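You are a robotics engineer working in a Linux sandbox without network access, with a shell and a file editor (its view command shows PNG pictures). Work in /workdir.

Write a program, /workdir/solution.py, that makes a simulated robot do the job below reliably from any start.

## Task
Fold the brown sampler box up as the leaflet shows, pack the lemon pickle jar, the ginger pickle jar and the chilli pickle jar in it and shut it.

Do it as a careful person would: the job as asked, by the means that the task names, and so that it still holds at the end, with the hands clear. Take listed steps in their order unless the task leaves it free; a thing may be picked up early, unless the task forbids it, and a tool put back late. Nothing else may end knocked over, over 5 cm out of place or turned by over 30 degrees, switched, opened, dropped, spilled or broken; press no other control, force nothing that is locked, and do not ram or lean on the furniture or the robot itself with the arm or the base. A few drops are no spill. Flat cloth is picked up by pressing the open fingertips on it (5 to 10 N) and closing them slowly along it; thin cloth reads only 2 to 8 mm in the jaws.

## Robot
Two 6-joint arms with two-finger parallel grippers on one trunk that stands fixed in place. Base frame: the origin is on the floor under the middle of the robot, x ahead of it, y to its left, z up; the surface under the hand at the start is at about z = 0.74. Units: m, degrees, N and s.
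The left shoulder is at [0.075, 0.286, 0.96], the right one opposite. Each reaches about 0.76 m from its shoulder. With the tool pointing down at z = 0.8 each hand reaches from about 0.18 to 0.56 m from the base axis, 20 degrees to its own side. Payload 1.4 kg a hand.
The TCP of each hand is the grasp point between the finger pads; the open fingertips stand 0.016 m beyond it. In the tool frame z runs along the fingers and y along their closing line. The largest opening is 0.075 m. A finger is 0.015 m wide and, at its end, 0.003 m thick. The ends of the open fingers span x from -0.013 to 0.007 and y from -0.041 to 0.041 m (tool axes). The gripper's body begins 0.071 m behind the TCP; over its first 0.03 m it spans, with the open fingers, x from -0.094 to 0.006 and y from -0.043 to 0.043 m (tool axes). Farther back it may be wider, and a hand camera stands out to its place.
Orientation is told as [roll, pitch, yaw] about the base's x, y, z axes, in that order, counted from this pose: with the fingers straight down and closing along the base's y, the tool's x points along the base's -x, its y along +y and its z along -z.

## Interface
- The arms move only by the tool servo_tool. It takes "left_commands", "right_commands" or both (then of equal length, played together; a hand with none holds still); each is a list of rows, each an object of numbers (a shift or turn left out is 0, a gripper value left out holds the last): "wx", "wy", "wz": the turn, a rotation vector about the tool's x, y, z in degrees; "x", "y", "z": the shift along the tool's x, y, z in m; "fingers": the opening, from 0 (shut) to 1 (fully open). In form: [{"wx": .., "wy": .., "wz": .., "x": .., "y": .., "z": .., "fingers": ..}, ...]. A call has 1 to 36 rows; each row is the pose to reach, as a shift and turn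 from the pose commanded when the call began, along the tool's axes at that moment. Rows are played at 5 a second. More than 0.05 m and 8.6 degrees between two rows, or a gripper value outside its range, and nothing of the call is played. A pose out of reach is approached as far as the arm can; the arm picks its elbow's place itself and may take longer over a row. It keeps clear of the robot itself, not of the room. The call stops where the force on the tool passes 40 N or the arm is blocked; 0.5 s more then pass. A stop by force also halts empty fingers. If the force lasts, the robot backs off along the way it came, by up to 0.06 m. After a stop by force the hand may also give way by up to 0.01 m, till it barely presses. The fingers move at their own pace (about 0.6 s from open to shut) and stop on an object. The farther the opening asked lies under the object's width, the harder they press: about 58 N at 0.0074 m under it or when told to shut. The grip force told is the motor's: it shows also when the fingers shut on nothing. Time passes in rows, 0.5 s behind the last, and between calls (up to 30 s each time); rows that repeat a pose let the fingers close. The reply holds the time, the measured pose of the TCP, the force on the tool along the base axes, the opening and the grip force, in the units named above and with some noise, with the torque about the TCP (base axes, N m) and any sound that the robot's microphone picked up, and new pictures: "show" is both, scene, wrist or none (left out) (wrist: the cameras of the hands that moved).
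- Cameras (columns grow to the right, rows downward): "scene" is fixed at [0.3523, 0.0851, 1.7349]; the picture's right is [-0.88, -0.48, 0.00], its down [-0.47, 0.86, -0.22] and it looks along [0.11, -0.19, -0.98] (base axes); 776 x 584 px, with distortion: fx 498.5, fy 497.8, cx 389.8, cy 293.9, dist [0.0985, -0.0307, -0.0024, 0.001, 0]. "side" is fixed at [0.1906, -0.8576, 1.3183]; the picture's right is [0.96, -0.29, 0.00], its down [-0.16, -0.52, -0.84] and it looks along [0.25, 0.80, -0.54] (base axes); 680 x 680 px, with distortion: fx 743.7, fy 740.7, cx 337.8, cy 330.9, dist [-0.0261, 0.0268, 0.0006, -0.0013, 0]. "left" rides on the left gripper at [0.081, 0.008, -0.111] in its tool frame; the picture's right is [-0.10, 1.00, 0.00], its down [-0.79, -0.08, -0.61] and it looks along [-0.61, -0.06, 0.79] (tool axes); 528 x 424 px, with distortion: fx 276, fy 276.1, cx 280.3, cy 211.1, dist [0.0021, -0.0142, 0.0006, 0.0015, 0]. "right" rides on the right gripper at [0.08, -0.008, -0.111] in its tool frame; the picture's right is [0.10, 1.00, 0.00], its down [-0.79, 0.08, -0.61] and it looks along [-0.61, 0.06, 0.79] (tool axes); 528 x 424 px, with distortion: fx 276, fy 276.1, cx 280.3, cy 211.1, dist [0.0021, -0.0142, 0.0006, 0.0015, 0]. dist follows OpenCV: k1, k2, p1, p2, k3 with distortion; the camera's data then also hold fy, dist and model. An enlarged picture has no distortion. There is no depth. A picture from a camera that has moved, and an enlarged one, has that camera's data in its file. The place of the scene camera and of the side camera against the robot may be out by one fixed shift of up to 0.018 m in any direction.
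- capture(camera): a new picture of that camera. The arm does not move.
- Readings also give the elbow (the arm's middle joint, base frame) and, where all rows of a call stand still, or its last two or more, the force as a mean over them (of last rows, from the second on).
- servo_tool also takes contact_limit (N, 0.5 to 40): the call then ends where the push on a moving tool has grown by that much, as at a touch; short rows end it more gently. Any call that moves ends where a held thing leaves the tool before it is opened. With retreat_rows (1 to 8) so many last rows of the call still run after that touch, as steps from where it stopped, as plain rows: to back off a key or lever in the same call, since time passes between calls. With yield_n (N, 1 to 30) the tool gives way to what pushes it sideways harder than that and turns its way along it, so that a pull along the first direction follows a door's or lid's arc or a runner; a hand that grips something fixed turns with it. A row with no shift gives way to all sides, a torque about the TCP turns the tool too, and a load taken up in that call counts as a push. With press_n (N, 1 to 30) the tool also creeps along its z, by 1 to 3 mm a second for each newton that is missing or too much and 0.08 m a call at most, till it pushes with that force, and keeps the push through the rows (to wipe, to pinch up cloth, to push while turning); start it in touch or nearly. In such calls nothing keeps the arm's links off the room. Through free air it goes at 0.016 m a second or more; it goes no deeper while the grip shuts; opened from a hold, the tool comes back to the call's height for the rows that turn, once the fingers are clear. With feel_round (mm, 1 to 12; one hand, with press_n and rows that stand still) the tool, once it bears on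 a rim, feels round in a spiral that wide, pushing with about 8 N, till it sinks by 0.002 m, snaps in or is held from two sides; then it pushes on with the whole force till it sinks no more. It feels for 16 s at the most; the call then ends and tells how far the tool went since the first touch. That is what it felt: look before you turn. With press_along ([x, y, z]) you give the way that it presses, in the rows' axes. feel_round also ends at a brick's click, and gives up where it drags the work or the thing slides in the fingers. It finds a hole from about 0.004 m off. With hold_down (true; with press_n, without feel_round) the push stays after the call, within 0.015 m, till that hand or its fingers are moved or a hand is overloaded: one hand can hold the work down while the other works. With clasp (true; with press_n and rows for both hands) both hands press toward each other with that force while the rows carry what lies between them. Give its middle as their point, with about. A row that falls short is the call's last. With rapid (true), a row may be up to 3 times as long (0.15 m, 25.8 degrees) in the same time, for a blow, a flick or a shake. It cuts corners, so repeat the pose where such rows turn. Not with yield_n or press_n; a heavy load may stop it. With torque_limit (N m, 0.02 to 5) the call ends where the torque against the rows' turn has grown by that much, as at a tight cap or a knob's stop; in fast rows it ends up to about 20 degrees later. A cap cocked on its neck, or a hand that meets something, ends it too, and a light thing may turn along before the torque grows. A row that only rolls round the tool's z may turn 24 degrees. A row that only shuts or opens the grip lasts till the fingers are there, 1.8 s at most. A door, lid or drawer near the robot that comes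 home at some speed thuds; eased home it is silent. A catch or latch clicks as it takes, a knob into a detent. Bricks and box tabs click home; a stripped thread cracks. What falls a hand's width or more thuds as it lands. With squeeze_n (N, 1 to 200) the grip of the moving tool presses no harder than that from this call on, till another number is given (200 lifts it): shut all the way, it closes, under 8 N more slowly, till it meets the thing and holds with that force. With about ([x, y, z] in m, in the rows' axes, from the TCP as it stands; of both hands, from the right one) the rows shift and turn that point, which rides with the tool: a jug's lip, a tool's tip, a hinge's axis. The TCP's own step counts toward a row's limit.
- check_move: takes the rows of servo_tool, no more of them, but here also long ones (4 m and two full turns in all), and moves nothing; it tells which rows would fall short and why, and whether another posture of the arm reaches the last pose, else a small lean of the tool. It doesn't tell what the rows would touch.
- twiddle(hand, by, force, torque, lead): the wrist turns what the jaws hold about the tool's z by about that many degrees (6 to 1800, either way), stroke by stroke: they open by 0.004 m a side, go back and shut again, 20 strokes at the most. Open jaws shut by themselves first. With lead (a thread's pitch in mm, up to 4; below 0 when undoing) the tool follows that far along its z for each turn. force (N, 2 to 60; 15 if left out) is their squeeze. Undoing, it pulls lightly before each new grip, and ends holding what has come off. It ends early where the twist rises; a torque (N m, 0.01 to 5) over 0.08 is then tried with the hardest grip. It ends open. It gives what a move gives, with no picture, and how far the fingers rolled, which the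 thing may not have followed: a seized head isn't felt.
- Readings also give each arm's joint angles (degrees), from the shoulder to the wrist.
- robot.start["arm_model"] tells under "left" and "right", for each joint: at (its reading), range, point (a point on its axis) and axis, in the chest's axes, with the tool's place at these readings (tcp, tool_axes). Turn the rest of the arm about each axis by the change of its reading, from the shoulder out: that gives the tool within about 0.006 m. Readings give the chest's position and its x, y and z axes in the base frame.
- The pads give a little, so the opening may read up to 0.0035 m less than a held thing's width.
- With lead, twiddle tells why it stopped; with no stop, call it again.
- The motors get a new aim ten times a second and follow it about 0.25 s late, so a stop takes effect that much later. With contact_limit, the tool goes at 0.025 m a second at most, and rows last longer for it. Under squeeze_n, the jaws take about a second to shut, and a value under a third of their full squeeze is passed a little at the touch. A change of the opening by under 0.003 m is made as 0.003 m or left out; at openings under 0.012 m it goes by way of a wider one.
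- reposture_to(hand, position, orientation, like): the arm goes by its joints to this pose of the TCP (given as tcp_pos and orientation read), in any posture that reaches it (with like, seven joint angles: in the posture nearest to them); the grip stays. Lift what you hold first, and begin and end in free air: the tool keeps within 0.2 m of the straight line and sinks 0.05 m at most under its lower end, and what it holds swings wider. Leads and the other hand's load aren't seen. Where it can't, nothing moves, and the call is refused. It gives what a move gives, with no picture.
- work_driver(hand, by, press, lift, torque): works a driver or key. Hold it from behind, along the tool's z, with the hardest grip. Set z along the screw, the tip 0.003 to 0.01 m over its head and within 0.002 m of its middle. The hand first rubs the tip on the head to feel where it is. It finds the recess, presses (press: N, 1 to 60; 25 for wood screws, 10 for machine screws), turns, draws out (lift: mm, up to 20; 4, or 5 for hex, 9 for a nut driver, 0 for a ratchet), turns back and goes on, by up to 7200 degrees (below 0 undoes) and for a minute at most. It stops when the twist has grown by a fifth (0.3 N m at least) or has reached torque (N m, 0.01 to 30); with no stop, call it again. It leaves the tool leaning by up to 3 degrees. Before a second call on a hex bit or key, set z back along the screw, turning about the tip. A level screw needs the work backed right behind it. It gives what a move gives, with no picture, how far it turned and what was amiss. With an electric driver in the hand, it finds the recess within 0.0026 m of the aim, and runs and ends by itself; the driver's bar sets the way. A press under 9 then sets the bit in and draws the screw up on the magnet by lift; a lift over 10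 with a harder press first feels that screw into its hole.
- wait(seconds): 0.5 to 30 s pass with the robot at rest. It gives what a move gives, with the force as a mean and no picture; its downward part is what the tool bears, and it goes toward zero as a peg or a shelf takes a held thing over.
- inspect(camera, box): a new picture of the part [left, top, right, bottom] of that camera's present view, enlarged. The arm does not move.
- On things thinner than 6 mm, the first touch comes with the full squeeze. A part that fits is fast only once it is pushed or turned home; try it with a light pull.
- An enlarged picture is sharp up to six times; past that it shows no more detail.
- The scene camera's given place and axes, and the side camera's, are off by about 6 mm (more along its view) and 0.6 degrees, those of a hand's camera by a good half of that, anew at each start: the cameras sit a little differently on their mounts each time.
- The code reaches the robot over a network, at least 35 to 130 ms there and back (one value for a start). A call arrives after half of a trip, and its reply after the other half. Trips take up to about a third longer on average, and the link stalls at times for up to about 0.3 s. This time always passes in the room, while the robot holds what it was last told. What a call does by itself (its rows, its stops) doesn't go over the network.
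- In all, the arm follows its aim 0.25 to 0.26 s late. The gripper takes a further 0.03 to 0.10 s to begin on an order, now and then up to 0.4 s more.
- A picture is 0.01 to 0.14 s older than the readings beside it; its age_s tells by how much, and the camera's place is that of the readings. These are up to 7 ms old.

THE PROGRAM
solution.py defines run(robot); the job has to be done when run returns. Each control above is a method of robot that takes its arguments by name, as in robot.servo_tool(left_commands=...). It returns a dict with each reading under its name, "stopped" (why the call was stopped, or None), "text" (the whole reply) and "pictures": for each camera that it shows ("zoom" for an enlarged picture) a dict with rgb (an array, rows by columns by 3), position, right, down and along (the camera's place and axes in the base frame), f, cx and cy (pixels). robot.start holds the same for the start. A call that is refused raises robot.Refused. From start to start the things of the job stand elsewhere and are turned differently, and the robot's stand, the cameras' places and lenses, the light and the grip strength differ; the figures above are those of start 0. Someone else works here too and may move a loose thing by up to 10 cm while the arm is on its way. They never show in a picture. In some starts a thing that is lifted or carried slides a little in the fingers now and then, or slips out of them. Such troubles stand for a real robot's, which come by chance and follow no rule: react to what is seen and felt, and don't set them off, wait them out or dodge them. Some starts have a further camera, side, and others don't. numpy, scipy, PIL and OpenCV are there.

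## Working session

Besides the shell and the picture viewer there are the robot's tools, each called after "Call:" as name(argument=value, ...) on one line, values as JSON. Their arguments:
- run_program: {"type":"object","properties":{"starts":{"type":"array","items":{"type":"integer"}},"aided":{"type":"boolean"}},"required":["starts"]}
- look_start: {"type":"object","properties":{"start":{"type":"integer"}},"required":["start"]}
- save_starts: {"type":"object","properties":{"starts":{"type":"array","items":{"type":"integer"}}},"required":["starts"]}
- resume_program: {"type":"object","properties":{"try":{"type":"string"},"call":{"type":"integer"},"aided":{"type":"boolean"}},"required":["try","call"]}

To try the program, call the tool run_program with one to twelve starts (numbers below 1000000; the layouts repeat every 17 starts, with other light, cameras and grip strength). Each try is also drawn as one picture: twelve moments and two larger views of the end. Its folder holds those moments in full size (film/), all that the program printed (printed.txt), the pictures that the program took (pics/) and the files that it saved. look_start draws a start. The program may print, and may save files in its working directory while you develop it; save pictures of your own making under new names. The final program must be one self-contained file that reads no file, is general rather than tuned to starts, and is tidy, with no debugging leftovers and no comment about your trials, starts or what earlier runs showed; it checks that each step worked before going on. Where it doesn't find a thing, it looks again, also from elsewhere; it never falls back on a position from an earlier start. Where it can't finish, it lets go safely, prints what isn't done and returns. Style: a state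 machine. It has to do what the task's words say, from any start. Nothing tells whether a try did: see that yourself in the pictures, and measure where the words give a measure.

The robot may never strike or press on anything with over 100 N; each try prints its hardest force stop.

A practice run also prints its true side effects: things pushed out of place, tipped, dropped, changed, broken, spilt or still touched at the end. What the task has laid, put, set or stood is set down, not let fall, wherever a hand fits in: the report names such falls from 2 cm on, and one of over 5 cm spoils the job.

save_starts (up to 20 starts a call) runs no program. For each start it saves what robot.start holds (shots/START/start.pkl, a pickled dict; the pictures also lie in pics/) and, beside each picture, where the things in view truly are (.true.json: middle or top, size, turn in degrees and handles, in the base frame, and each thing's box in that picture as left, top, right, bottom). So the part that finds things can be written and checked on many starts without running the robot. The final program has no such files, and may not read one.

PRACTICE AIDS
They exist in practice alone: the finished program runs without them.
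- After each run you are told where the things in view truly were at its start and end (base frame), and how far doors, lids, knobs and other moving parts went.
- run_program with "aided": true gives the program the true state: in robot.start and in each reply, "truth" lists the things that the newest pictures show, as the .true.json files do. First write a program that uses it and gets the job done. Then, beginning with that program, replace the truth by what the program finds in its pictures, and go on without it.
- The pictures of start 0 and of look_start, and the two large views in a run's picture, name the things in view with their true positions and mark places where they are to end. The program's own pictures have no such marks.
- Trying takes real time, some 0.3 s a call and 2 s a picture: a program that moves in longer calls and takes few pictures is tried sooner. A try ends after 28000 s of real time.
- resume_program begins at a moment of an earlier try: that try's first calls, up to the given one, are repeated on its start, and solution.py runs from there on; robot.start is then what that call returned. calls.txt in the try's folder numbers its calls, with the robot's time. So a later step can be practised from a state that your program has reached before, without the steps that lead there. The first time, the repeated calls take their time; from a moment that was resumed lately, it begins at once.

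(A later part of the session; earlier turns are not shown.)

```bash
cd /workdir && wc -l src/*.py && cat src/m0_geo.py src/m1_box.py
```

```text
   135 src/dev.py
    29 src/dry.py
   180 src/m0_geo.py
   121 src/m1_box.py
   257 src/m2_see.py
   428 src/m3_rig.py
   349 src/m4_hands.py
   581 src/m5_job.py
    76 src/m6_run.py
  2156 total
"""Folds the sampler box in the leaflet's order, packs the three jars and shuts the lid.

Lengths are metres in the base frame and millimetres in the box frame (u towards the front
wall, v towards the near side wall, z up from the table). Angles are degrees unless noted.
"""
import collections
import contextlib
import itertools
import math
import re

import cv2
import numpy as np
from scipy.spatial import cKDTree
from scipy.spatial.transform import Rotation

HANDS = ('left', 'right')
UP = np.array([0.0, 0.0, 1.0])
ALONG = np.array([0.0, 1.0, 0.0])
DOWN = np.diag([-1.0, 1.0, -1.0])
TABLE = 0.74
TIP = 0.016
RAD = math.pi / 180


# ---------------------------------------------------------------- geometry

def unit(v):
    v = np.asarray(v, float)
    return v / np.linalg.norm(v, axis=-1, keepdims=True)


def cs(angle):
    return math.cos(angle * RAD), math.sin(angle * RAD)


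def turn(vector):
    """Rotation matrix of a rotation vector in radians."""
    return cv2.Rodrigues(np.array(vector, float))[0]


def rot(axis, angle):
    return turn(unit(axis) * angle * RAD)


def rotvec(R):
    return Rotation.from_matrix(R).as_rotvec()


def frame(z, x):
    """Tool axes with the fingers along z and the camera towards x."""
    z = unit(z)
    x = unit(np.asarray(x, float) - z * (z @ x))
    return np.stack([x, np.cross(z, x), z], 1)


def facing(azimuth, pitch=0):
    """Tool pointing down, camera behind it, fingers pitched forward towards the azimuth."""
    return rot(UP, azimuth) @ rot([0, 1, 0], -pitch) @ DOWN


def steps(a, b, d=8):
    return list(np.linspace(a, b, int(math.ceil(abs(b - a) / d)) + 1))[1:]


def skew(v):
    return np.array([[0, -v[2], v[1]], [v[2], 0, -v[0]], [-v[1], v[0], 0]])


def bearing(v):
    return math.degrees(math.atan2(v[1], v[0]))


# A pose of the point midway between the fingertips, with the opening in mm and the force
# that the hand is to exert at a point (at the fingertips unless given).
Aim = collections.namedtuple('Aim', 'tip R opening force at', defaults=(None,) * 5)


class Frame:
    """Axes at a point of the room, in which places are told in millimetres."""

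    def __init__(self, origin, axes):
        self.origin, self.axes = np.asarray(origin, float), np.asarray(axes, float)

    def point(self, p):
        return self.origin + np.asarray(p, float) @ self.axes.T / 1000

    def local(self, X):
        return (X - self.origin) @ self.axes * 1000

    def aim(self, tip, fingers, camera, opening=None, force=None, at=None):
        return Aim(self.point(tip), frame(self.axes @ fingers, self.axes @ camera), opening,
                   None if force is None else self.axes @ force, None if at is None else self.point(at))

    def crease(self, point, outward, camera):
        return Crease(self.point(point), self.axes @ np.array([outward, camera, UP], float).T)


def way(angle):
    """Direction of a panel that is folded up by this angle, in the axes of its crease."""
    c, s = cs(angle)
    return np.array([c, 0, s])


class Crease(Frame):
    """Axes at a crease: outward, along it towards the hand's camera, and towards the inside face."""

    def jaws(self, tip, angle, opening, pitch=0, force=None, at=None):
        """The jaws parallel to a panel at this angle, pitched over towards the camera."""
        c, s = cs(pitch)
        return self.aim(tip, -way(angle) * c - ALONG * s, ALONG, opening, force, at)

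    def astride(self, angle, opening, radius, pitch=0, force=None):
        return self.jaws(way(angle) * radius, angle, opening, pitch, force)

    def finger(self, tip, angle, gap, opening=None, pitch=0, force=None):
        """The same, told by the tip of the finger on the inside (gap > 0) or on the outside (gap < 0)."""
        opening = abs(gap) if opening is None else opening
        return self.jaws(tip + way(angle - 90) * gap / 2, angle, opening, pitch, force, tip)


def lying(x, y, heading):
    """The frame of the box when it lies at this place."""
    return Frame([x, y, TABLE], rot(UP, heading))


class Chain:
    """Forward and inverse kinematics of one arm, from the robot's own arm model."""
    JOINTS = [0, 1, 3, 4, 5, 6]

    def __init__(self, model, chest):
        self.zero = np.array(model['at'])[self.JOINTS] * RAD
        self.limits = np.array(model['range'])[self.JOINTS] * RAD
        self.points = np.array(model['point'])[self.JOINTS] + chest
        self.axes = unit(np.array(model['axis'])[self.JOINTS])
        self.skews = np.array([skew(axis) for axis in self.axes])
        u, _, v = np.linalg.svd(np.array(model['tool_axes']).T)
        self.tool = u @ v
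        self.tip = np.array(model['tcp']) + chest + self.tool[:, 2] * TIP

    def forward(self, q):
        """Fingertips, tool axes and each joint's point and axis; q may be a stack of postures."""
        d = (q - self.zero)[..., None, None]
        turns = np.eye(3) + np.sin(d) * self.skews + (1 - np.cos(d)) * (self.skews @ self.skews)
        R, t, points, axes = np.eye(3) + 0 * d[..., 0, :, :], 0, [], []
        for i in range(6):
            points.append(R @ self.points[i] + t)
            axes.append(R @ self.axes[i])
            R = R @ turns[..., i, :, :]
            t = points[-1] - R @ self.points[i]
        return R @ self.tip + t, R @ self.tool, np.stack(points, -2), np.stack(axes, -2)

    def jacobian(self, q):
        tip, R, points, axes = self.forward(q)
        return tip, R, np.vstack([np.cross(axes, tip - points).T, axes.T])

    def inverse(self, tip, R, q=None):
        """Joint angles for a pose and their least distance to a limit (negative: not reachable)."""
        if q is None:
            azimuth = bearing(tip - R[:, 2] * 0.17 - self.points[0]) * RAD * np.sign(self.axes[0][2])
            for roll in (0, -1.3, 1.3):
                found = self.inverse(tip, R, [azimuth, 0.6, 1.7, 0.5, 1.57, roll])
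                if found[1] > -20:
                    break
            return found
        q = np.array(q, float)
        for _ in range(25):
            reached, axes, J = self.jacobian(q)
            error = np.r_[tip - reached, 0.2 * rotvec(R @ axes.T)]
            if np.linalg.norm(error) < 1e-4:
                break
            J[3:] *= 0.2
            dq = np.linalg.solve(J.T @ J + 1e-4 * np.eye(6), J.T @ error)
            q += dq * min(1, 0.4 / np.abs(dq).max())
            q[2] = max(q[2], 0.01)
        q = (q + math.pi) % (2 * math.pi) - math.pi
        return q, self.margin(q) if np.linalg.norm(error) < 1e-3 else -99

    def margin(self, q):
        return np.minimum(q - self.limits[:, 0], self.limits[:, 1] - q).min() / RAD

# ---------------------------------------------------------------- the carton

def mirrored(half):
    return half + [(u, -v) for u, v in reversed(half)]


def blank():
    """Panels of the flat blank: name -> (parent, point on the crease, way outward, outline)."""
    panels = {
        'base': (None, (0, 0), (1, 0), mirrored([(86.5, 81.5), (-86.5, 81.5)])),
        'front': ('base', (86.5, 0), (1, 0), mirrored([(135.6, 81.5), (86.5, 81.5)])),
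        'top': ('front', (135.6, 0), (1, 0), mirrored([(142.5, 79), (135.6, 79)])),
        'inner': ('top', (142.5, 0), (1, 0), mirrored([(189, 28), (192.6, 30), (192.6, 60), (189, 62), (189, 78), (142.5, 78)])),
        'back': ('base', (-86.5, 0), (-1, 0), mirrored([(-86.5, 81.5), (-135.4, 81.5)])),
        'lid': ('back', (-135.4, 0), (-1, 0), mirrored([(-135.4, 77), (-298.4, 77)])),
        'flap': ('lid', (-298.4, 0), (-1, 0), mirrored([(-298.4, 71), (-338, 61)])),
    }
    for s, side in SIDES.items():
        def out(points):
            return [(u, s * v) for u, v in points]
        panels[side + ' wall'] = ('base', (0, s * 81.5), (0, s), out([(83.2, 81.5), (83.2, 131), (-83.2, 131), (-83.2, 81.5)]))
        panels[side + ' front ear'] = (side + ' wall', (83.2, 0), (1, 0), out([(83.2, 84), (141, 84), (141, 120), (119, 130), (83.2, 130)]))
        panels[side + ' back ear'] = (side + ' wall', (-83.2, 0), (-1, 0), out([(-83.2, 84), (-140, 84), (-140, 120), (-119, 130), (-83.2, 130)]))
        panels[side + ' wing'] = ('lid', (0, s * 77), (0, s), out([(-140.4, 77), (-144.4, 89), (-153.4, 99), (-166.4, 108), (-184.4, 117), (-276, 117), (-291, 77)]))
    return panels


SIDES = {1: 'near', -1: 'far'}
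PANELS = blank()
NAMES = list(PANELS)
SLOTS = [[(75, s * 26.5), (80.7, s * 26.5), (80.7, s * 63.3), (75, s * 63.3)] for s in SIDES]
HALF = 1.5


def unfold(angles):
    """Rotation and shift of each panel, from the flat blank's mid plane to the box frame."""
    Rs, ts = [np.eye(3)], [np.array([0, 0, HALF])]
    for name, angle in zip(NAMES[1:], angles):
        parent, point, (ou, ov), _ = PANELS[name]
        i, point, Q = NAMES.index(parent), np.array([*point, 0.0]), turn([ov * angle, -ou * angle, 0])
        ts.append(ts[i] + Rs[i] @ (point - Q @ point))
        Rs.append(Rs[i] @ Q)
    return np.array(Rs), np.array(ts)


class Outline:
    """Points along all cuts and creases of the blank, and a map that names the panel at a flat point."""
    ORIGIN = np.array([350, 140])

    def __init__(self, spacing=5.0):
        self.map = np.full((560, 1120), -1, np.int16)
        for i, name in enumerate(NAMES):
            cv2.fillPoly(self.map, [self.cell(PANELS[name][3])], i)
        cv2.fillPoly(self.map, [self.cell(slot) for slot in SLOTS], -1)
        rows = []
        for i, corners in [(i, PANELS[name][3]) for i, name in enumerate(NAMES)] + [(0, slot) for slot in SLOTS]:
            corners = np.array(corners, float)
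            for a, b in zip(corners, np.roll(corners, -1, 0)):
                n = int(np.linalg.norm(b - a) / spacing)
                out = unit([b[1] - a[1], a[0] - b[0]]) if n else None
                for k in range(n):
                    p = a + (b - a) * (k + 0.5) / n
                    out = out if self.panel_at(p - out * 1.5) == i else -out
                    j = self.panel_at(p + out)
                    joined = j >= 0 and PANELS[name][0] == NAMES[j]
                    if joined or j < 0 or PANELS[NAMES[j]][0] != name:
                        rows.append([i, j if joined else -1, *p, 0, *out, 0])
        rows = np.array(rows)
        self.panel, self.parent = rows[:, 0].astype(int), rows[:, 1].astype(int)
        self.point, self.out = rows[:, 2:5], rows[:, 5:8]
        grid = np.stack(np.meshgrid(np.arange(-340, 200, 7.0), np.arange(-133, 134, 7.0), 0), -1).reshape(-1, 3)
        self.cloud = np.vstack([grid[self.panel_at(grid) >= 0], self.point])
        self.cloud_panel = np.r_[self.panel_at(grid)[self.panel_at(grid) >= 0], self.panel]

    def cell(self, p):
        return np.round((np.clip(np.array(p)[..., :2], (-349, -139), (209, 139)) + self.ORIGIN) * 2).astype(np.int32)

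    def panel_at(self, p):
        ij = self.cell(p)
        return self.map[ij[..., 1], ij[..., 0]]

    def surface(self, angles):
        """Points all over the card, in the box frame."""
        Rs, ts = unfold(angles)
        return np.einsum('nij,nj->ni', Rs[self.cloud_panel], self.cloud) + ts[self.cloud_panel]

    def depths(self, Rs, ts, eye, targets):
        """Where the rays from the eye to the targets meet each panel (1: at the target; inf: not at all)."""
        found = []
        for i, (R, t) in enumerate(zip(Rs, ts)):
            e, d = (eye - t) @ R, (targets - eye) @ R
            k = -e[2] / np.where(np.abs(d[:, 2]) < 1e-9, 1e-9, d[:, 2])
            found.append(np.where((k > 0) & (self.panel_at(e + d * k[:, None]) == i), k, np.inf))
        return np.array(found)

    def visible(self, angles, eye):
        """The edges seen from the eye: panel, flat point, way along, way out, and whether card lies behind."""
        Rs, ts = unfold(angles)
        R, n = Rs[self.panel], np.arange(len(self.panel))
        X = np.einsum('nij,nj->ni', R, self.point) + ts[self.panel]
        out, normal, ray = np.einsum('nij,nj->ni', R, self.out), R[:, :, 2], unit(eye - X)
        along = np.cross(normal, out)
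        across = unit(np.cross(along, ray))
        across *= np.sign((across * out).sum(1) + 1e-9)[:, None]
        seen_from, crease = (normal * ray).sum(1), self.parent >= 0
        other = Rs[self.parent][:, :, 2]
        contour = crease & (seen_from * (other * ray).sum(1) < 0)
        X += np.where(contour[:, None], across, normal * np.sign(seen_from)[:, None]) * HALF
        ok = ~crease | contour | ((normal * other).sum(1) < 0.8)
        reach = np.linalg.norm(eye - X, axis=1)
        for shift in (-2.5, 2.5):
            k = self.depths(Rs, ts, eye, X + across * shift)
            k[self.panel, n] = np.inf
            k[self.parent[crease], n[crease]] = np.inf
            ok &= (1 - k.min(0)) * reach < 3
        k = self.depths(Rs, ts, eye, X + across * 5)
        backed = np.isfinite(k).any(0) | (crease & ~contour)
        flat = np.einsum('nji,nj->ni', R, X - ts[self.panel])
        return self.panel[ok], flat[ok], along[ok], across[ok], backed[ok]
```

```bash
cd /workdir && cat src/m3_rig.py
```

```text
# ---------------------------------------------------------------- where things are

class Trouble(Exception):
    """A step did not work."""


def require(condition, problem):
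    if not condition:
        raise Trouble(problem)


def error_modes(chain, q):
    """How the fingertips' true pose departs from the read one, per standard deviation of each cause."""
    tip, R, points, axes = chain.forward(q)
    J = chain.jacobian(q)[2] * RAD
    shift, swing = np.vstack([np.eye(3), np.zeros((3, 3))]) / 1000, np.vstack([np.zeros((3, 3)), np.eye(3)]) * RAD
    load = np.cross(axes, tip - R[:, 2] * 0.12 - points)[:, 2] * 9.81
    base = swing - np.vstack([skew(tip - points[0]), np.zeros((3, 3))]) * RAD
    return np.hstack([shift * 6.3, base * 0.65, J[:, 3:] * 1.9, shift @ frame(axes[5], axes[4]), swing @ R * 0.3,
                      J * load * [0.06, 0.06, 0.06, 0.8, 0.8, 0.8], shift * 1.5, swing * 0.35])


class Tracker:
    """A Kalman filter over the box's pose and creases, the errors of the arms and the fixed camera, and the jars."""
    SOURCE = {'scene': slice(20, 26), 'left': slice(26, 53), 'right': slice(53, 80)}
    JAR = {jar: 80 + 2 * i for i, jar in enumerate(LIDS)}

    def __init__(self):
        self.x = np.zeros(86)
        self.x[:3] = 0.4, -0.1, TABLE
        self.P = np.diag(np.r_[0.02, 0.02, 0.001, 0.002, 0.002, 0.06, np.full(14, 0.005), np.ones(66)] ** 2)
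        self.posture = dict.fromkeys(HANDS, np.zeros(6))
        self.outline, self.locked = Outline(), set()

    @staticmethod
    def placed(x):
        return Frame(x[:3], turn([x[3], x[4], 0]) @ turn([0, 0, x[5]]))

    @property
    def state(self):
        return self.x.copy(), self.P.copy()

    @state.setter
    def state(self, state):
        self.x, self.P = state[0].copy(), state[1].copy()

    @property
    def box(self):
        return self.placed(self.x.copy())

    @box.setter
    def box(self, box):
        self.x[:3], self.x[3:5] = box.origin, rotvec(box.axes @ rot(UP, -self.heading))[:2]

    @property
    def heading(self):
        return self.x[5] / RAD

    def angle(self, name):
        return self.x[5 + NAMES.index(name)] / RAD

    def panel(self, name, box=None, **creases):
        """The frame in which a panel has its coordinates of the flat blank; the box may be given another frame or other angles."""
        angles, box = [creases.get(crease, self.angle(crease)) * RAD for crease in NAMES[1:]], box or self.box
        R, t = (part[NAMES.index(name)] for part in unfold(angles))
        return Frame(box.point(t), box.axes @ R)

    def surface(self):
        return self.outline.surface(self.x[6:20])

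    def reset(self, i, value, spread):
        self.P[i], self.P[:, i] = 0, 0
        self.x[i], self.P[i, i] = value, spread ** 2

    def expect(self, name, angle, spread):
        self.reset(5 + NAMES.index(name), angle * RAD, spread * RAD)

    def put(self, x, y, heading, spread):
        for i, value, scale in ((0, x, 0.001), (1, y, 0.001), (5, heading * RAD, 0.25 * RAD)):
            self.reset(i, value, spread * scale)

    def loosen(self, spread, **creases):
        """Allows for the box having slid by about this many millimetres, and for creases having moved, unless they are locked."""
        self.P[[0, 1, 5], [0, 1, 5]] += (spread * np.array([0.001, 0.001, 0.25 * RAD])) ** 2
        for name in creases.keys() - self.locked:
            self.P[5 + NAMES.index(name), 5 + NAMES.index(name)] += (creases[name] * RAD) ** 2

    def lock(self, name, angle):
        self.expect(name, angle, 0.3)
        self.locked.add(name)

    def kept(self, hand, q):
        """The share of the arm's local error at the last look that still holds in this posture."""
        return math.exp(-np.sum((q - self.posture[hand]) ** 2))

    def error(self, hand, chain, q):
        return error_modes(chain, q) @ (self.x[self.SOURCE[hand]] * np.r_[np.ones(21), np.full(6, self.kept(hand, q))])

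    def arrive(self, hand, q):
        local, kept = np.arange(self.SOURCE[hand].stop - 6, self.SOURCE[hand].stop), 0.9 * self.kept(hand, q)
        self.x[local] *= kept
        self.P[local] *= kept
        self.P[:, local] *= kept
        self.P[local, local] += 1 - kept ** 2
        self.posture[hand] = q

    def observe(self, view):
        """Updates the state from a view, if the box's edges are found in it; gives the fit or None."""
        self.loosen(0, **{name: 1 for name in NAMES[1:] if abs(self.angle(name)) > 6})
        M = np.zeros((26, len(self.x)))
        M[:20, :20], M[20:, self.SOURCE[view.camera]] = np.eye(20), view.modes

        def place(y):
            box, eye = self.placed(y), view.eye(y[20:])
            return y[6:20], eye.axes.T @ box.axes, eye.local(box.origin) / 1000

        y, S = M @ self.x, M @ self.P @ M.T
        fit = fit_outline(view.picture, y, S, box_outline(self.outline, place), card_edges)
        if fit is None or fit['weight'].sum() < 3:
            return None
        fit['score'] = (fit['support'] - 0.4) @ fit['weight']
        fit['weight'] *= np.where(fit['tags'][:, 1], 0.25, 1)
        fit['quality'] = np.average(fit['support'], weights=fit['weight'])
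        if fit['quality'] < 0.5:
            return None
        gain = np.linalg.solve(S + np.eye(26) * 1e-13, M @ self.P).T
        self.x = self.x + gain @ (fit['x'] - y)
        self.P = self.P + gain @ (fit['P'] - S) @ gain.T
        self.P = (self.P + self.P.T) / 2
        return fit

    def jar(self, jar):
        return np.r_[self.x[self.JAR[jar]:][:2], TABLE]

    def put_jar(self, jar, place, spread):
        for k in (0, 1):
            self.reset(self.JAR[jar] + k, place[k], spread / 1000)

    def sight(self, view, jar):
        """Updates the state from where a view shows a jar's lid; tells whether it does."""
        found = spot_lid(view.picture, self.eye(view), jar)
        if found is None:
            return False
        seen, i = self.eye(view).local(found[0]), self.JAR[jar]

        def miss(x):
            X = view.eye(view.modes @ x[self.SOURCE[view.camera]]).local((x[i], x[i + 1], LID_HEIGHT))
            return X[:2] * seen[2] / X[2] - seen[:2]

        for moved in (np.linalg.norm(found[0][:2] - self.x[i:i + 2]) > 0.15, True):
            if moved:
                self.put_jar(jar, found[0], 100)
            error = miss(self.x)
            H = np.array([miss(self.x + d) - error for d in np.eye(len(self.x)) * 1e-5]).T / 1e-5
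            S = H @ self.P @ H.T + np.eye(2) * (1.2 + 25 * max(0.88 - found[1], 0)) ** 2
            if error @ np.linalg.solve(S, error) < 14:
                break
        gain = np.linalg.solve(S, H @ self.P).T
        self.x, self.P = self.x - gain @ error, self.P - gain @ S @ gain.T
        return True

    def eye(self, view):
        return view.eye(view.modes @ self.x[self.SOURCE[view.camera]])


class View(collections.namedtuple('View', 'camera picture carrier mount modes')):
    """A picture with the read pose of what carries its camera, the mount on that, and the modes of its error."""

    def eye(self, error):
        R = turn(error[3:]) @ self.carrier.axes
        return Frame(self.carrier.origin + error[:3] + R @ self.mount[0], R @ self.mount[1])


# ---------------------------------------------------------------- the robot

CHEST = np.array([[-0.1, -0.43, 0.80], [0.15, 0.43, 0.89]])


def hand_balls(opening):
    """Balls that cover a hand, in the tool's axes from between the fingertips: x, y, z and radius."""
    finger = [(x, y + opening / 2, z, r) for x, y, z, r in (
        (2, 2, -5, 5), (-9, 2, -5, 5), (1, 4, -16, 6), (-17, 3, -16, 6), (0, 6, -29, 8), (-28, 4, -29, 7),
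        (-3, 9, -45, 11), (-40, 5, -44, 9), (-6, 12, -65, 15), (-56, 6, -61, 11), (-74, 6, -77, 12))]
    finger += [(-15, 26, -100, 24), (-72, 22, -100, 22)]
    middle = [(-35, 0, -110, 28), (0, 0, -135, 36), (0, 0, -175, 45), (50, 0, -140, 12), (90, 0, -138, 20)]
    return np.array(finger + [(x, -y, z, r) for x, y, z, r in finger] + middle) / 1000


class Arm:
    """One arm: its kinematics, its camera's mount, its last readings and the pose last commanded."""
    STIFFNESS = np.array([250, 400, 350, 11, 12, 10.0])

    def __init__(self, name, start, tracker):
        self.name, self.tracker = name, tracker
        self.chain = Chain(start['arm_model'][name], np.array(start['chest position']))
        self.read(start)
        self.command, self.opening = self.reading, self.width
        picture, (tip, R) = Picture(start['pictures'][name]), self.reading
        self.nominal = R.T @ (picture.position - tip), R.T @ picture.axes
        self.mount = fit_mount(picture, *self.nominal)

    def read(self, reply):
        def value(key):
            return np.array(reply[f'{self.name}_{key}'])
        R = Rotation.from_euler('xyz', value('orientation'), degrees=True).as_matrix() @ DOWN
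        self.reading = value('tcp_pos') + R[:, 2] * TIP, R
        self.q = value('joint angles')[Chain.JOINTS] * RAD
        self.width, self.grip, self.force = float(value('width')) * 1000, float(value('grip_force')), value('ft_force')

    @property
    def pose(self):
        """Where the fingertips truly are."""
        return self.true_pose(self.q, *self.reading)

    def true_pose(self, q, tip, R):
        error = self.tracker.error(self.name, self.chain, q)
        return Aim(tip + error[:3], turn(error[3:]) @ R)

    def radial(self, point):
        return bearing(point - self.chain.points[0])

    def solve(self, aim, q=None):
        """Posture and margin to the limits for an aim, and the pose to command so that the soft joints give its force."""
        q = self.chain.inverse(aim.tip, aim.R, q)[0]
        error = self.tracker.error(self.name, self.chain, q)
        tip, R = aim.tip - error[:3], turn(-error[3:]) @ aim.R
        q, margin = self.chain.inverse(tip, R, q)
        if aim.force is not None:
            free_tip, free_R, J = self.chain.jacobian(q)
            lever = np.zeros(3) if aim.at is None else aim.at - aim.tip
            bent = q + J.T @ np.r_[aim.force, np.cross(lever, aim.force)] / self.STIFFNESS
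            bent_tip, bent_R = self.chain.forward(bent)[:2]
            tip, R, margin = tip + bent_tip - free_tip, bent_R @ free_R.T @ R, min(margin, self.chain.margin(bent))
        return q, margin, (tip, R)

    def solve_leaning(self, aim, q):
        """The same, but with the fingers pointed a little outward if the pose is just out of reach."""
        for lean in (0, 3, 6, 9, 13, 0):
            found = self.solve(aim._replace(R=rot(rot(UP, self.radial(aim.tip))[:, 1], -lean) @ aim.R), q)
            if found[1] > -1:
                break
        return found

    def balls(self, Q, opening, errors=None):
        """Centres and radii of balls that cover the hand and the arm, for a stack of postures with these errors of pose."""
        errors = self.errors(Q) if errors is None else errors
        tip, R, points, _ = self.chain.forward(Q)
        hand, k = hand_balls(opening), np.linspace(0, 1, 5)[:, None]
        offsets = hand[:, :3] @ R.transpose(0, 2, 1)
        links = [points[:, None, a] * (1 - k) + points[:, None, a + 1] * k for a in (2, 3)]
        centres = np.concatenate([(tip + errors[:, :3])[:, None] + offsets + np.cross(errors[:, None, 3:], offsets)] + links, 1)
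        return centres, np.r_[hand[:, 3], np.full(5, 0.05), np.full(5, 0.045)]

    def errors(self, Q):
        return np.array([self.tracker.error(self.name, self.chain, q) for q in Q])


class Rig:
    """Moves the arms through aims and takes pictures."""

    def __init__(self, robot, tracker):
        self.robot, self.tracker, self.heard = robot, tracker, ''
        self.arms = {name: Arm(name, robot.start, tracker) for name in HANDS}
        self.scene = {key: value for key, value in robot.start['pictures']['scene'].items() if key != 'rgb'}
        self.scene_size = robot.start['pictures']['scene']['rgb'].shape[1::-1]

    def rows(self, ways, pace):
        """Evenly spaced commands for each hand, with the hands' aims kept in step."""
        rows = {name: [] for name in ways}
        last = {name: (self.arms[name].command, self.arms[name].q) for name in ways}
        for i in range(max(map(len, ways.values()))):
            legs = {}
            for name, aims in ways.items():
                aim, (begin, q) = aims[min(i, len(aims) - 1)], last[name]
                if aim.tip is not None:
                    q, margin, end = self.arms[name].solve_leaning(aim, q)
                    require(margin > -3, 'a pose is out of reach')
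                    last[name] = end, q
                end = last[name][0]
                legs[name] = begin, end[0] - begin[0], rotvec(begin[1].T @ end[1]), aim.opening
            n = math.ceil(max(max(np.linalg.norm(d) / 0.04, np.linalg.norm(w) / (8.4 * RAD), 0.01) for _, d, w, _ in legs.values()) / pace)
            for name, ((tip, R), d, w, opening) in legs.items():
                rows[name] += [(tip + d * k / n, R @ turn(w * k / n), opening) for k in range(1, n + 1)]
        return rows

    def move(self, ways, pace=1.0, holding=False, **options):
        """Plays the aims of one hand or both. Unless a hand is holding a jar, card that leaves the jaws ends nothing."""
        rows = self.rows(ways, pace)
        while any(rows.values()):
            commands = {}
            for name, poses in rows.items():
                tip0, R0 = self.arms[name].command
                commands[name + '_commands'] = [
                    dict(zip(('x', 'y', 'z', 'wx', 'wy', 'wz'), np.r_[R0.T @ (tip - tip0 - (R - R0)[:, 2] * TIP), rotvec(R0.T @ R) / RAD].tolist()),
                         **({} if opening is None else {'fingers': float(np.clip(opening / 75, 0, 1))}))
                    for tip, R, opening in poses[:36]]
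            reply = self.take(self.call('servo_tool', **commands, **options))
            row = re.search(r'stopped in row (\d+)', reply['text'])
            missed = any(float(far) > 0.008 or float(askew) > 4 for far, askew in re.findall(r'short by ([\d.]+) m and ([\d.]+)', reply['text']))
            done, short = int(row.group(1)) if row else 36, reply['stopped'] or missed
            for name, poses in rows.items():
                arm, played = self.arms[name], poses[:done]
                arm.command = arm.reading if short or 'now the measured one' in reply['text'] else played[-1][:2]
                arm.opening = next((row[2] for row in reversed(played) if row[2] is not None), arm.opening)
            if short:
                require('held thing left' in reply['text'] and not holding, reply['stopped'] or 'a pose is out of reach')
                rows = {name: self.bridge(self.arms[name].command, poses[min(done, len(poses) - 1):]) for name, poses in rows.items()}
            else:
                rows = {name: poses[36:] for name, poses in rows.items()}

    @staticmethod
    def bridge(begin, poses):
        """The remaining commands, led into from where a stop left the hand."""
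        (tip, R), (end_tip, end_R, opening) = begin, poses[0]
        return [(tip + (end_tip - tip) * k, R @ turn(rotvec(R.T @ end_R) * k), opening) for k in (1 / 3, 2 / 3)] + poses

    def call(self, control, **arguments):
        try:
            reply = getattr(self.robot, control)(**arguments)
        except self.robot.Refused as refusal:
            raise Trouble(str(refusal)) from refusal
        self.heard += reply['text']
        return reply

    def take(self, reply):
        for arm in self.arms.values():
            arm.read(reply)
        return reply

    def wait(self, seconds):
        self.take(self.call('wait', seconds=seconds))

    def view(self, camera, centre=None, half=0.3):
        """A new view, with the robot masked out; the fixed camera's may be enlarged round a point."""
        if centre is None or camera in HANDS:
            reply = self.call('capture', camera=camera)
        else:
            X = np.array([self.scene[key] for key in ('right', 'down', 'along')]) @ (centre - self.scene['position'])
            uv, reach = X[:2] / X[2] * self.scene['f'] + [self.scene['cx'], self.scene['cy']], half * self.scene['f'] / X[2]
            window = np.r_[np.maximum(uv - reach, 0), np.minimum(uv + reach, self.scene_size)].astype(int).tolist()
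            reply = self.call('inspect', camera=camera, box=window)
        picture = Picture(reply['pictures'].get('zoom') or reply['pictures'][camera])
        if camera in HANDS:
            arm = self.arms[camera]
            if arm.width > 74 and arm.mount[2] < 0.9:
                arm.mount = max(arm.mount, fit_mount(picture, *arm.nominal), key=lambda mount: mount[2])
            self.tracker.arrive(camera, arm.q)
            R = picture.axes @ arm.nominal[1].T
            view = View(camera, picture, Frame(picture.position - R @ arm.nominal[0], R), arm.mount, error_modes(arm.chain, arm.q))
            for piece in hand_pieces(arm.width):
                picture.hide((piece - arm.mount[0]) @ arm.mount[1], 1)
        else:
            view = View(camera, picture, Frame(picture.position, picture.axes), (np.zeros(3), np.eye(3)),
                        np.diag([0.008] * 3 + [0.6 * RAD] * 3))
        eye = self.tracker.eye(view)
        picture.hide(eye.local(np.array(list(itertools.product(*CHEST.T)))) / 1000, 3)
        for name, arm in self.arms.items():
            if name != camera:
                centres, radii = arm.balls(arm.q[None], arm.width)
                picture.hide_balls(eye.local(centres[0]) / 1000, radii + 0.012)
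        return view


class Planner:
    """Finds ways for an arm that keep clear of the room, the box, the jars and the other arm."""

    def __init__(self, rig, hand, jars, depth, opening, load=0):
        self.depth = depth
        self.arm, self.opening, self.load, self.jars = rig.arms[hand], opening, load, np.reshape(list(jars), (-1, 3))
        other = rig.arms[HANDS[1 - HANDS.index(hand)]]
        centres, radii = other.balls(other.q[None], other.width)
        self.other = centres[0, radii > 0.0105], radii[radii > 0.0105] + 0.012
        self.card = cKDTree(rig.tracker.box.point(rig.tracker.surface()))

    def gaps(self, Q, errors=None):
        """For each posture, the least gap to each kind of obstacle."""
        C, r = self.arm.balls(Q, self.opening, errors)
        if self.load:
            C, r = np.concatenate([C, C[:, [0, 13]].mean(1)[:, None]], 1), np.r_[r, self.load]
        x, y, z = C.transpose(2, 0, 1)
        jar = np.hypot(np.maximum(np.linalg.norm(C[..., None, :2] - self.jars[:, :2], axis=-1) - 0.022, 0),
                       np.maximum(z - TABLE - 0.04, 0)[..., None]).min(2, initial=1)
        gaps = dict(table=z - TABLE, wall=(self.depth + 0.07 - x - y) * 0.71, jar=jar,
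                    leaflet=np.maximum((0.71 + z - TABLE - x + y) * 0.58, (x + y - 0.6) * 0.71),
                    chest=np.linalg.norm(C - np.clip(C, *CHEST), axis=-1) - 0.25 * r,
                    card=np.minimum(self.card.query(C, distance_upper_bound=0.09)[0], 0.09) - HALF / 1000,
                    arm=(np.linalg.norm(C[:, :, None] - self.other[0], axis=-1) - self.other[1]).min(2))
        return {kind: (gap - r).min(1) for kind, gap in gaps.items()}

    def rate(self, aims, ignore=()):
        """The least gap in millimetres along these aims, or less than any gap where one is out of reach."""
        Q, q = [], None
        for aim in aims:
            q, margin, _ = self.arm.solve(aim, q)
            if margin < 1 or q[2] < 12 * RAD:
                return -1000
            Q.append(q)
        return min(gap.min() for kind, gap in self.gaps(np.array(Q)).items() if kind not in ignore) * 1000

    def route(self, goal):
        """Postures from the present one to the goal, and how badly they cut into the wanted gaps."""
        chain, rng = self.arm.chain, np.random.default_rng(0)
        ends = np.array([self.arm.q, goal])
        end_tips, end_gaps, end_errors = chain.forward(ends)[0], self.gaps(ends), self.arm.errors(ends)

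        def dense(vias, degrees):
            knots = [ends[0], *vias, ends[1]]
            return np.vstack([np.linspace(a, b, int(np.abs(b - a).max() / (degrees * RAD)) + 2)[1:] for a, b in zip(knots, knots[1:])])

        def cost(vias):
            Q = dense(vias, 2.5)
            travelled = np.linalg.norm(chain.forward(Q)[0][:, None] - end_tips, axis=2)
            short = sum(np.maximum(np.minimum(0.03, (end_gaps[kind] + 0.25 * travelled).min(1)) - 0.003 - gap, 0).sum()
                        for kind, gap in self.gaps(Q, np.linspace(*end_errors, len(Q))).items())
            return short * 3000 + len(Q), short

        low, high = np.maximum(chain.limits[:, 0] + 0.05, [-3, -3, 0.3, -3, 0.25, -3]), chain.limits[:, 1] - [0.05, 0.05, 0.1, 0.05, 0.25, 0.05]
        vias, best = [], cost([])
        for k in range(500 if best[1] > 0 else 0):
            fresh = k < 100 or not len(vias)
            around = np.linspace(*ends, 5)[1:4] if fresh else vias
            trial = around + rng.normal(size=(3, 6)) * (0.08 if fresh else rng.choice([0.03, 0.12]))
            trial = np.clip(trial + rng.normal(size=6) * (0.35 if fresh else 0.04), low, high)
            if (result := cost(trial)) < best:
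                vias, best = trial, result
            if k > 160 and best[1] < 0.001:
                break
        return dense(vias, 6), best[1]
```

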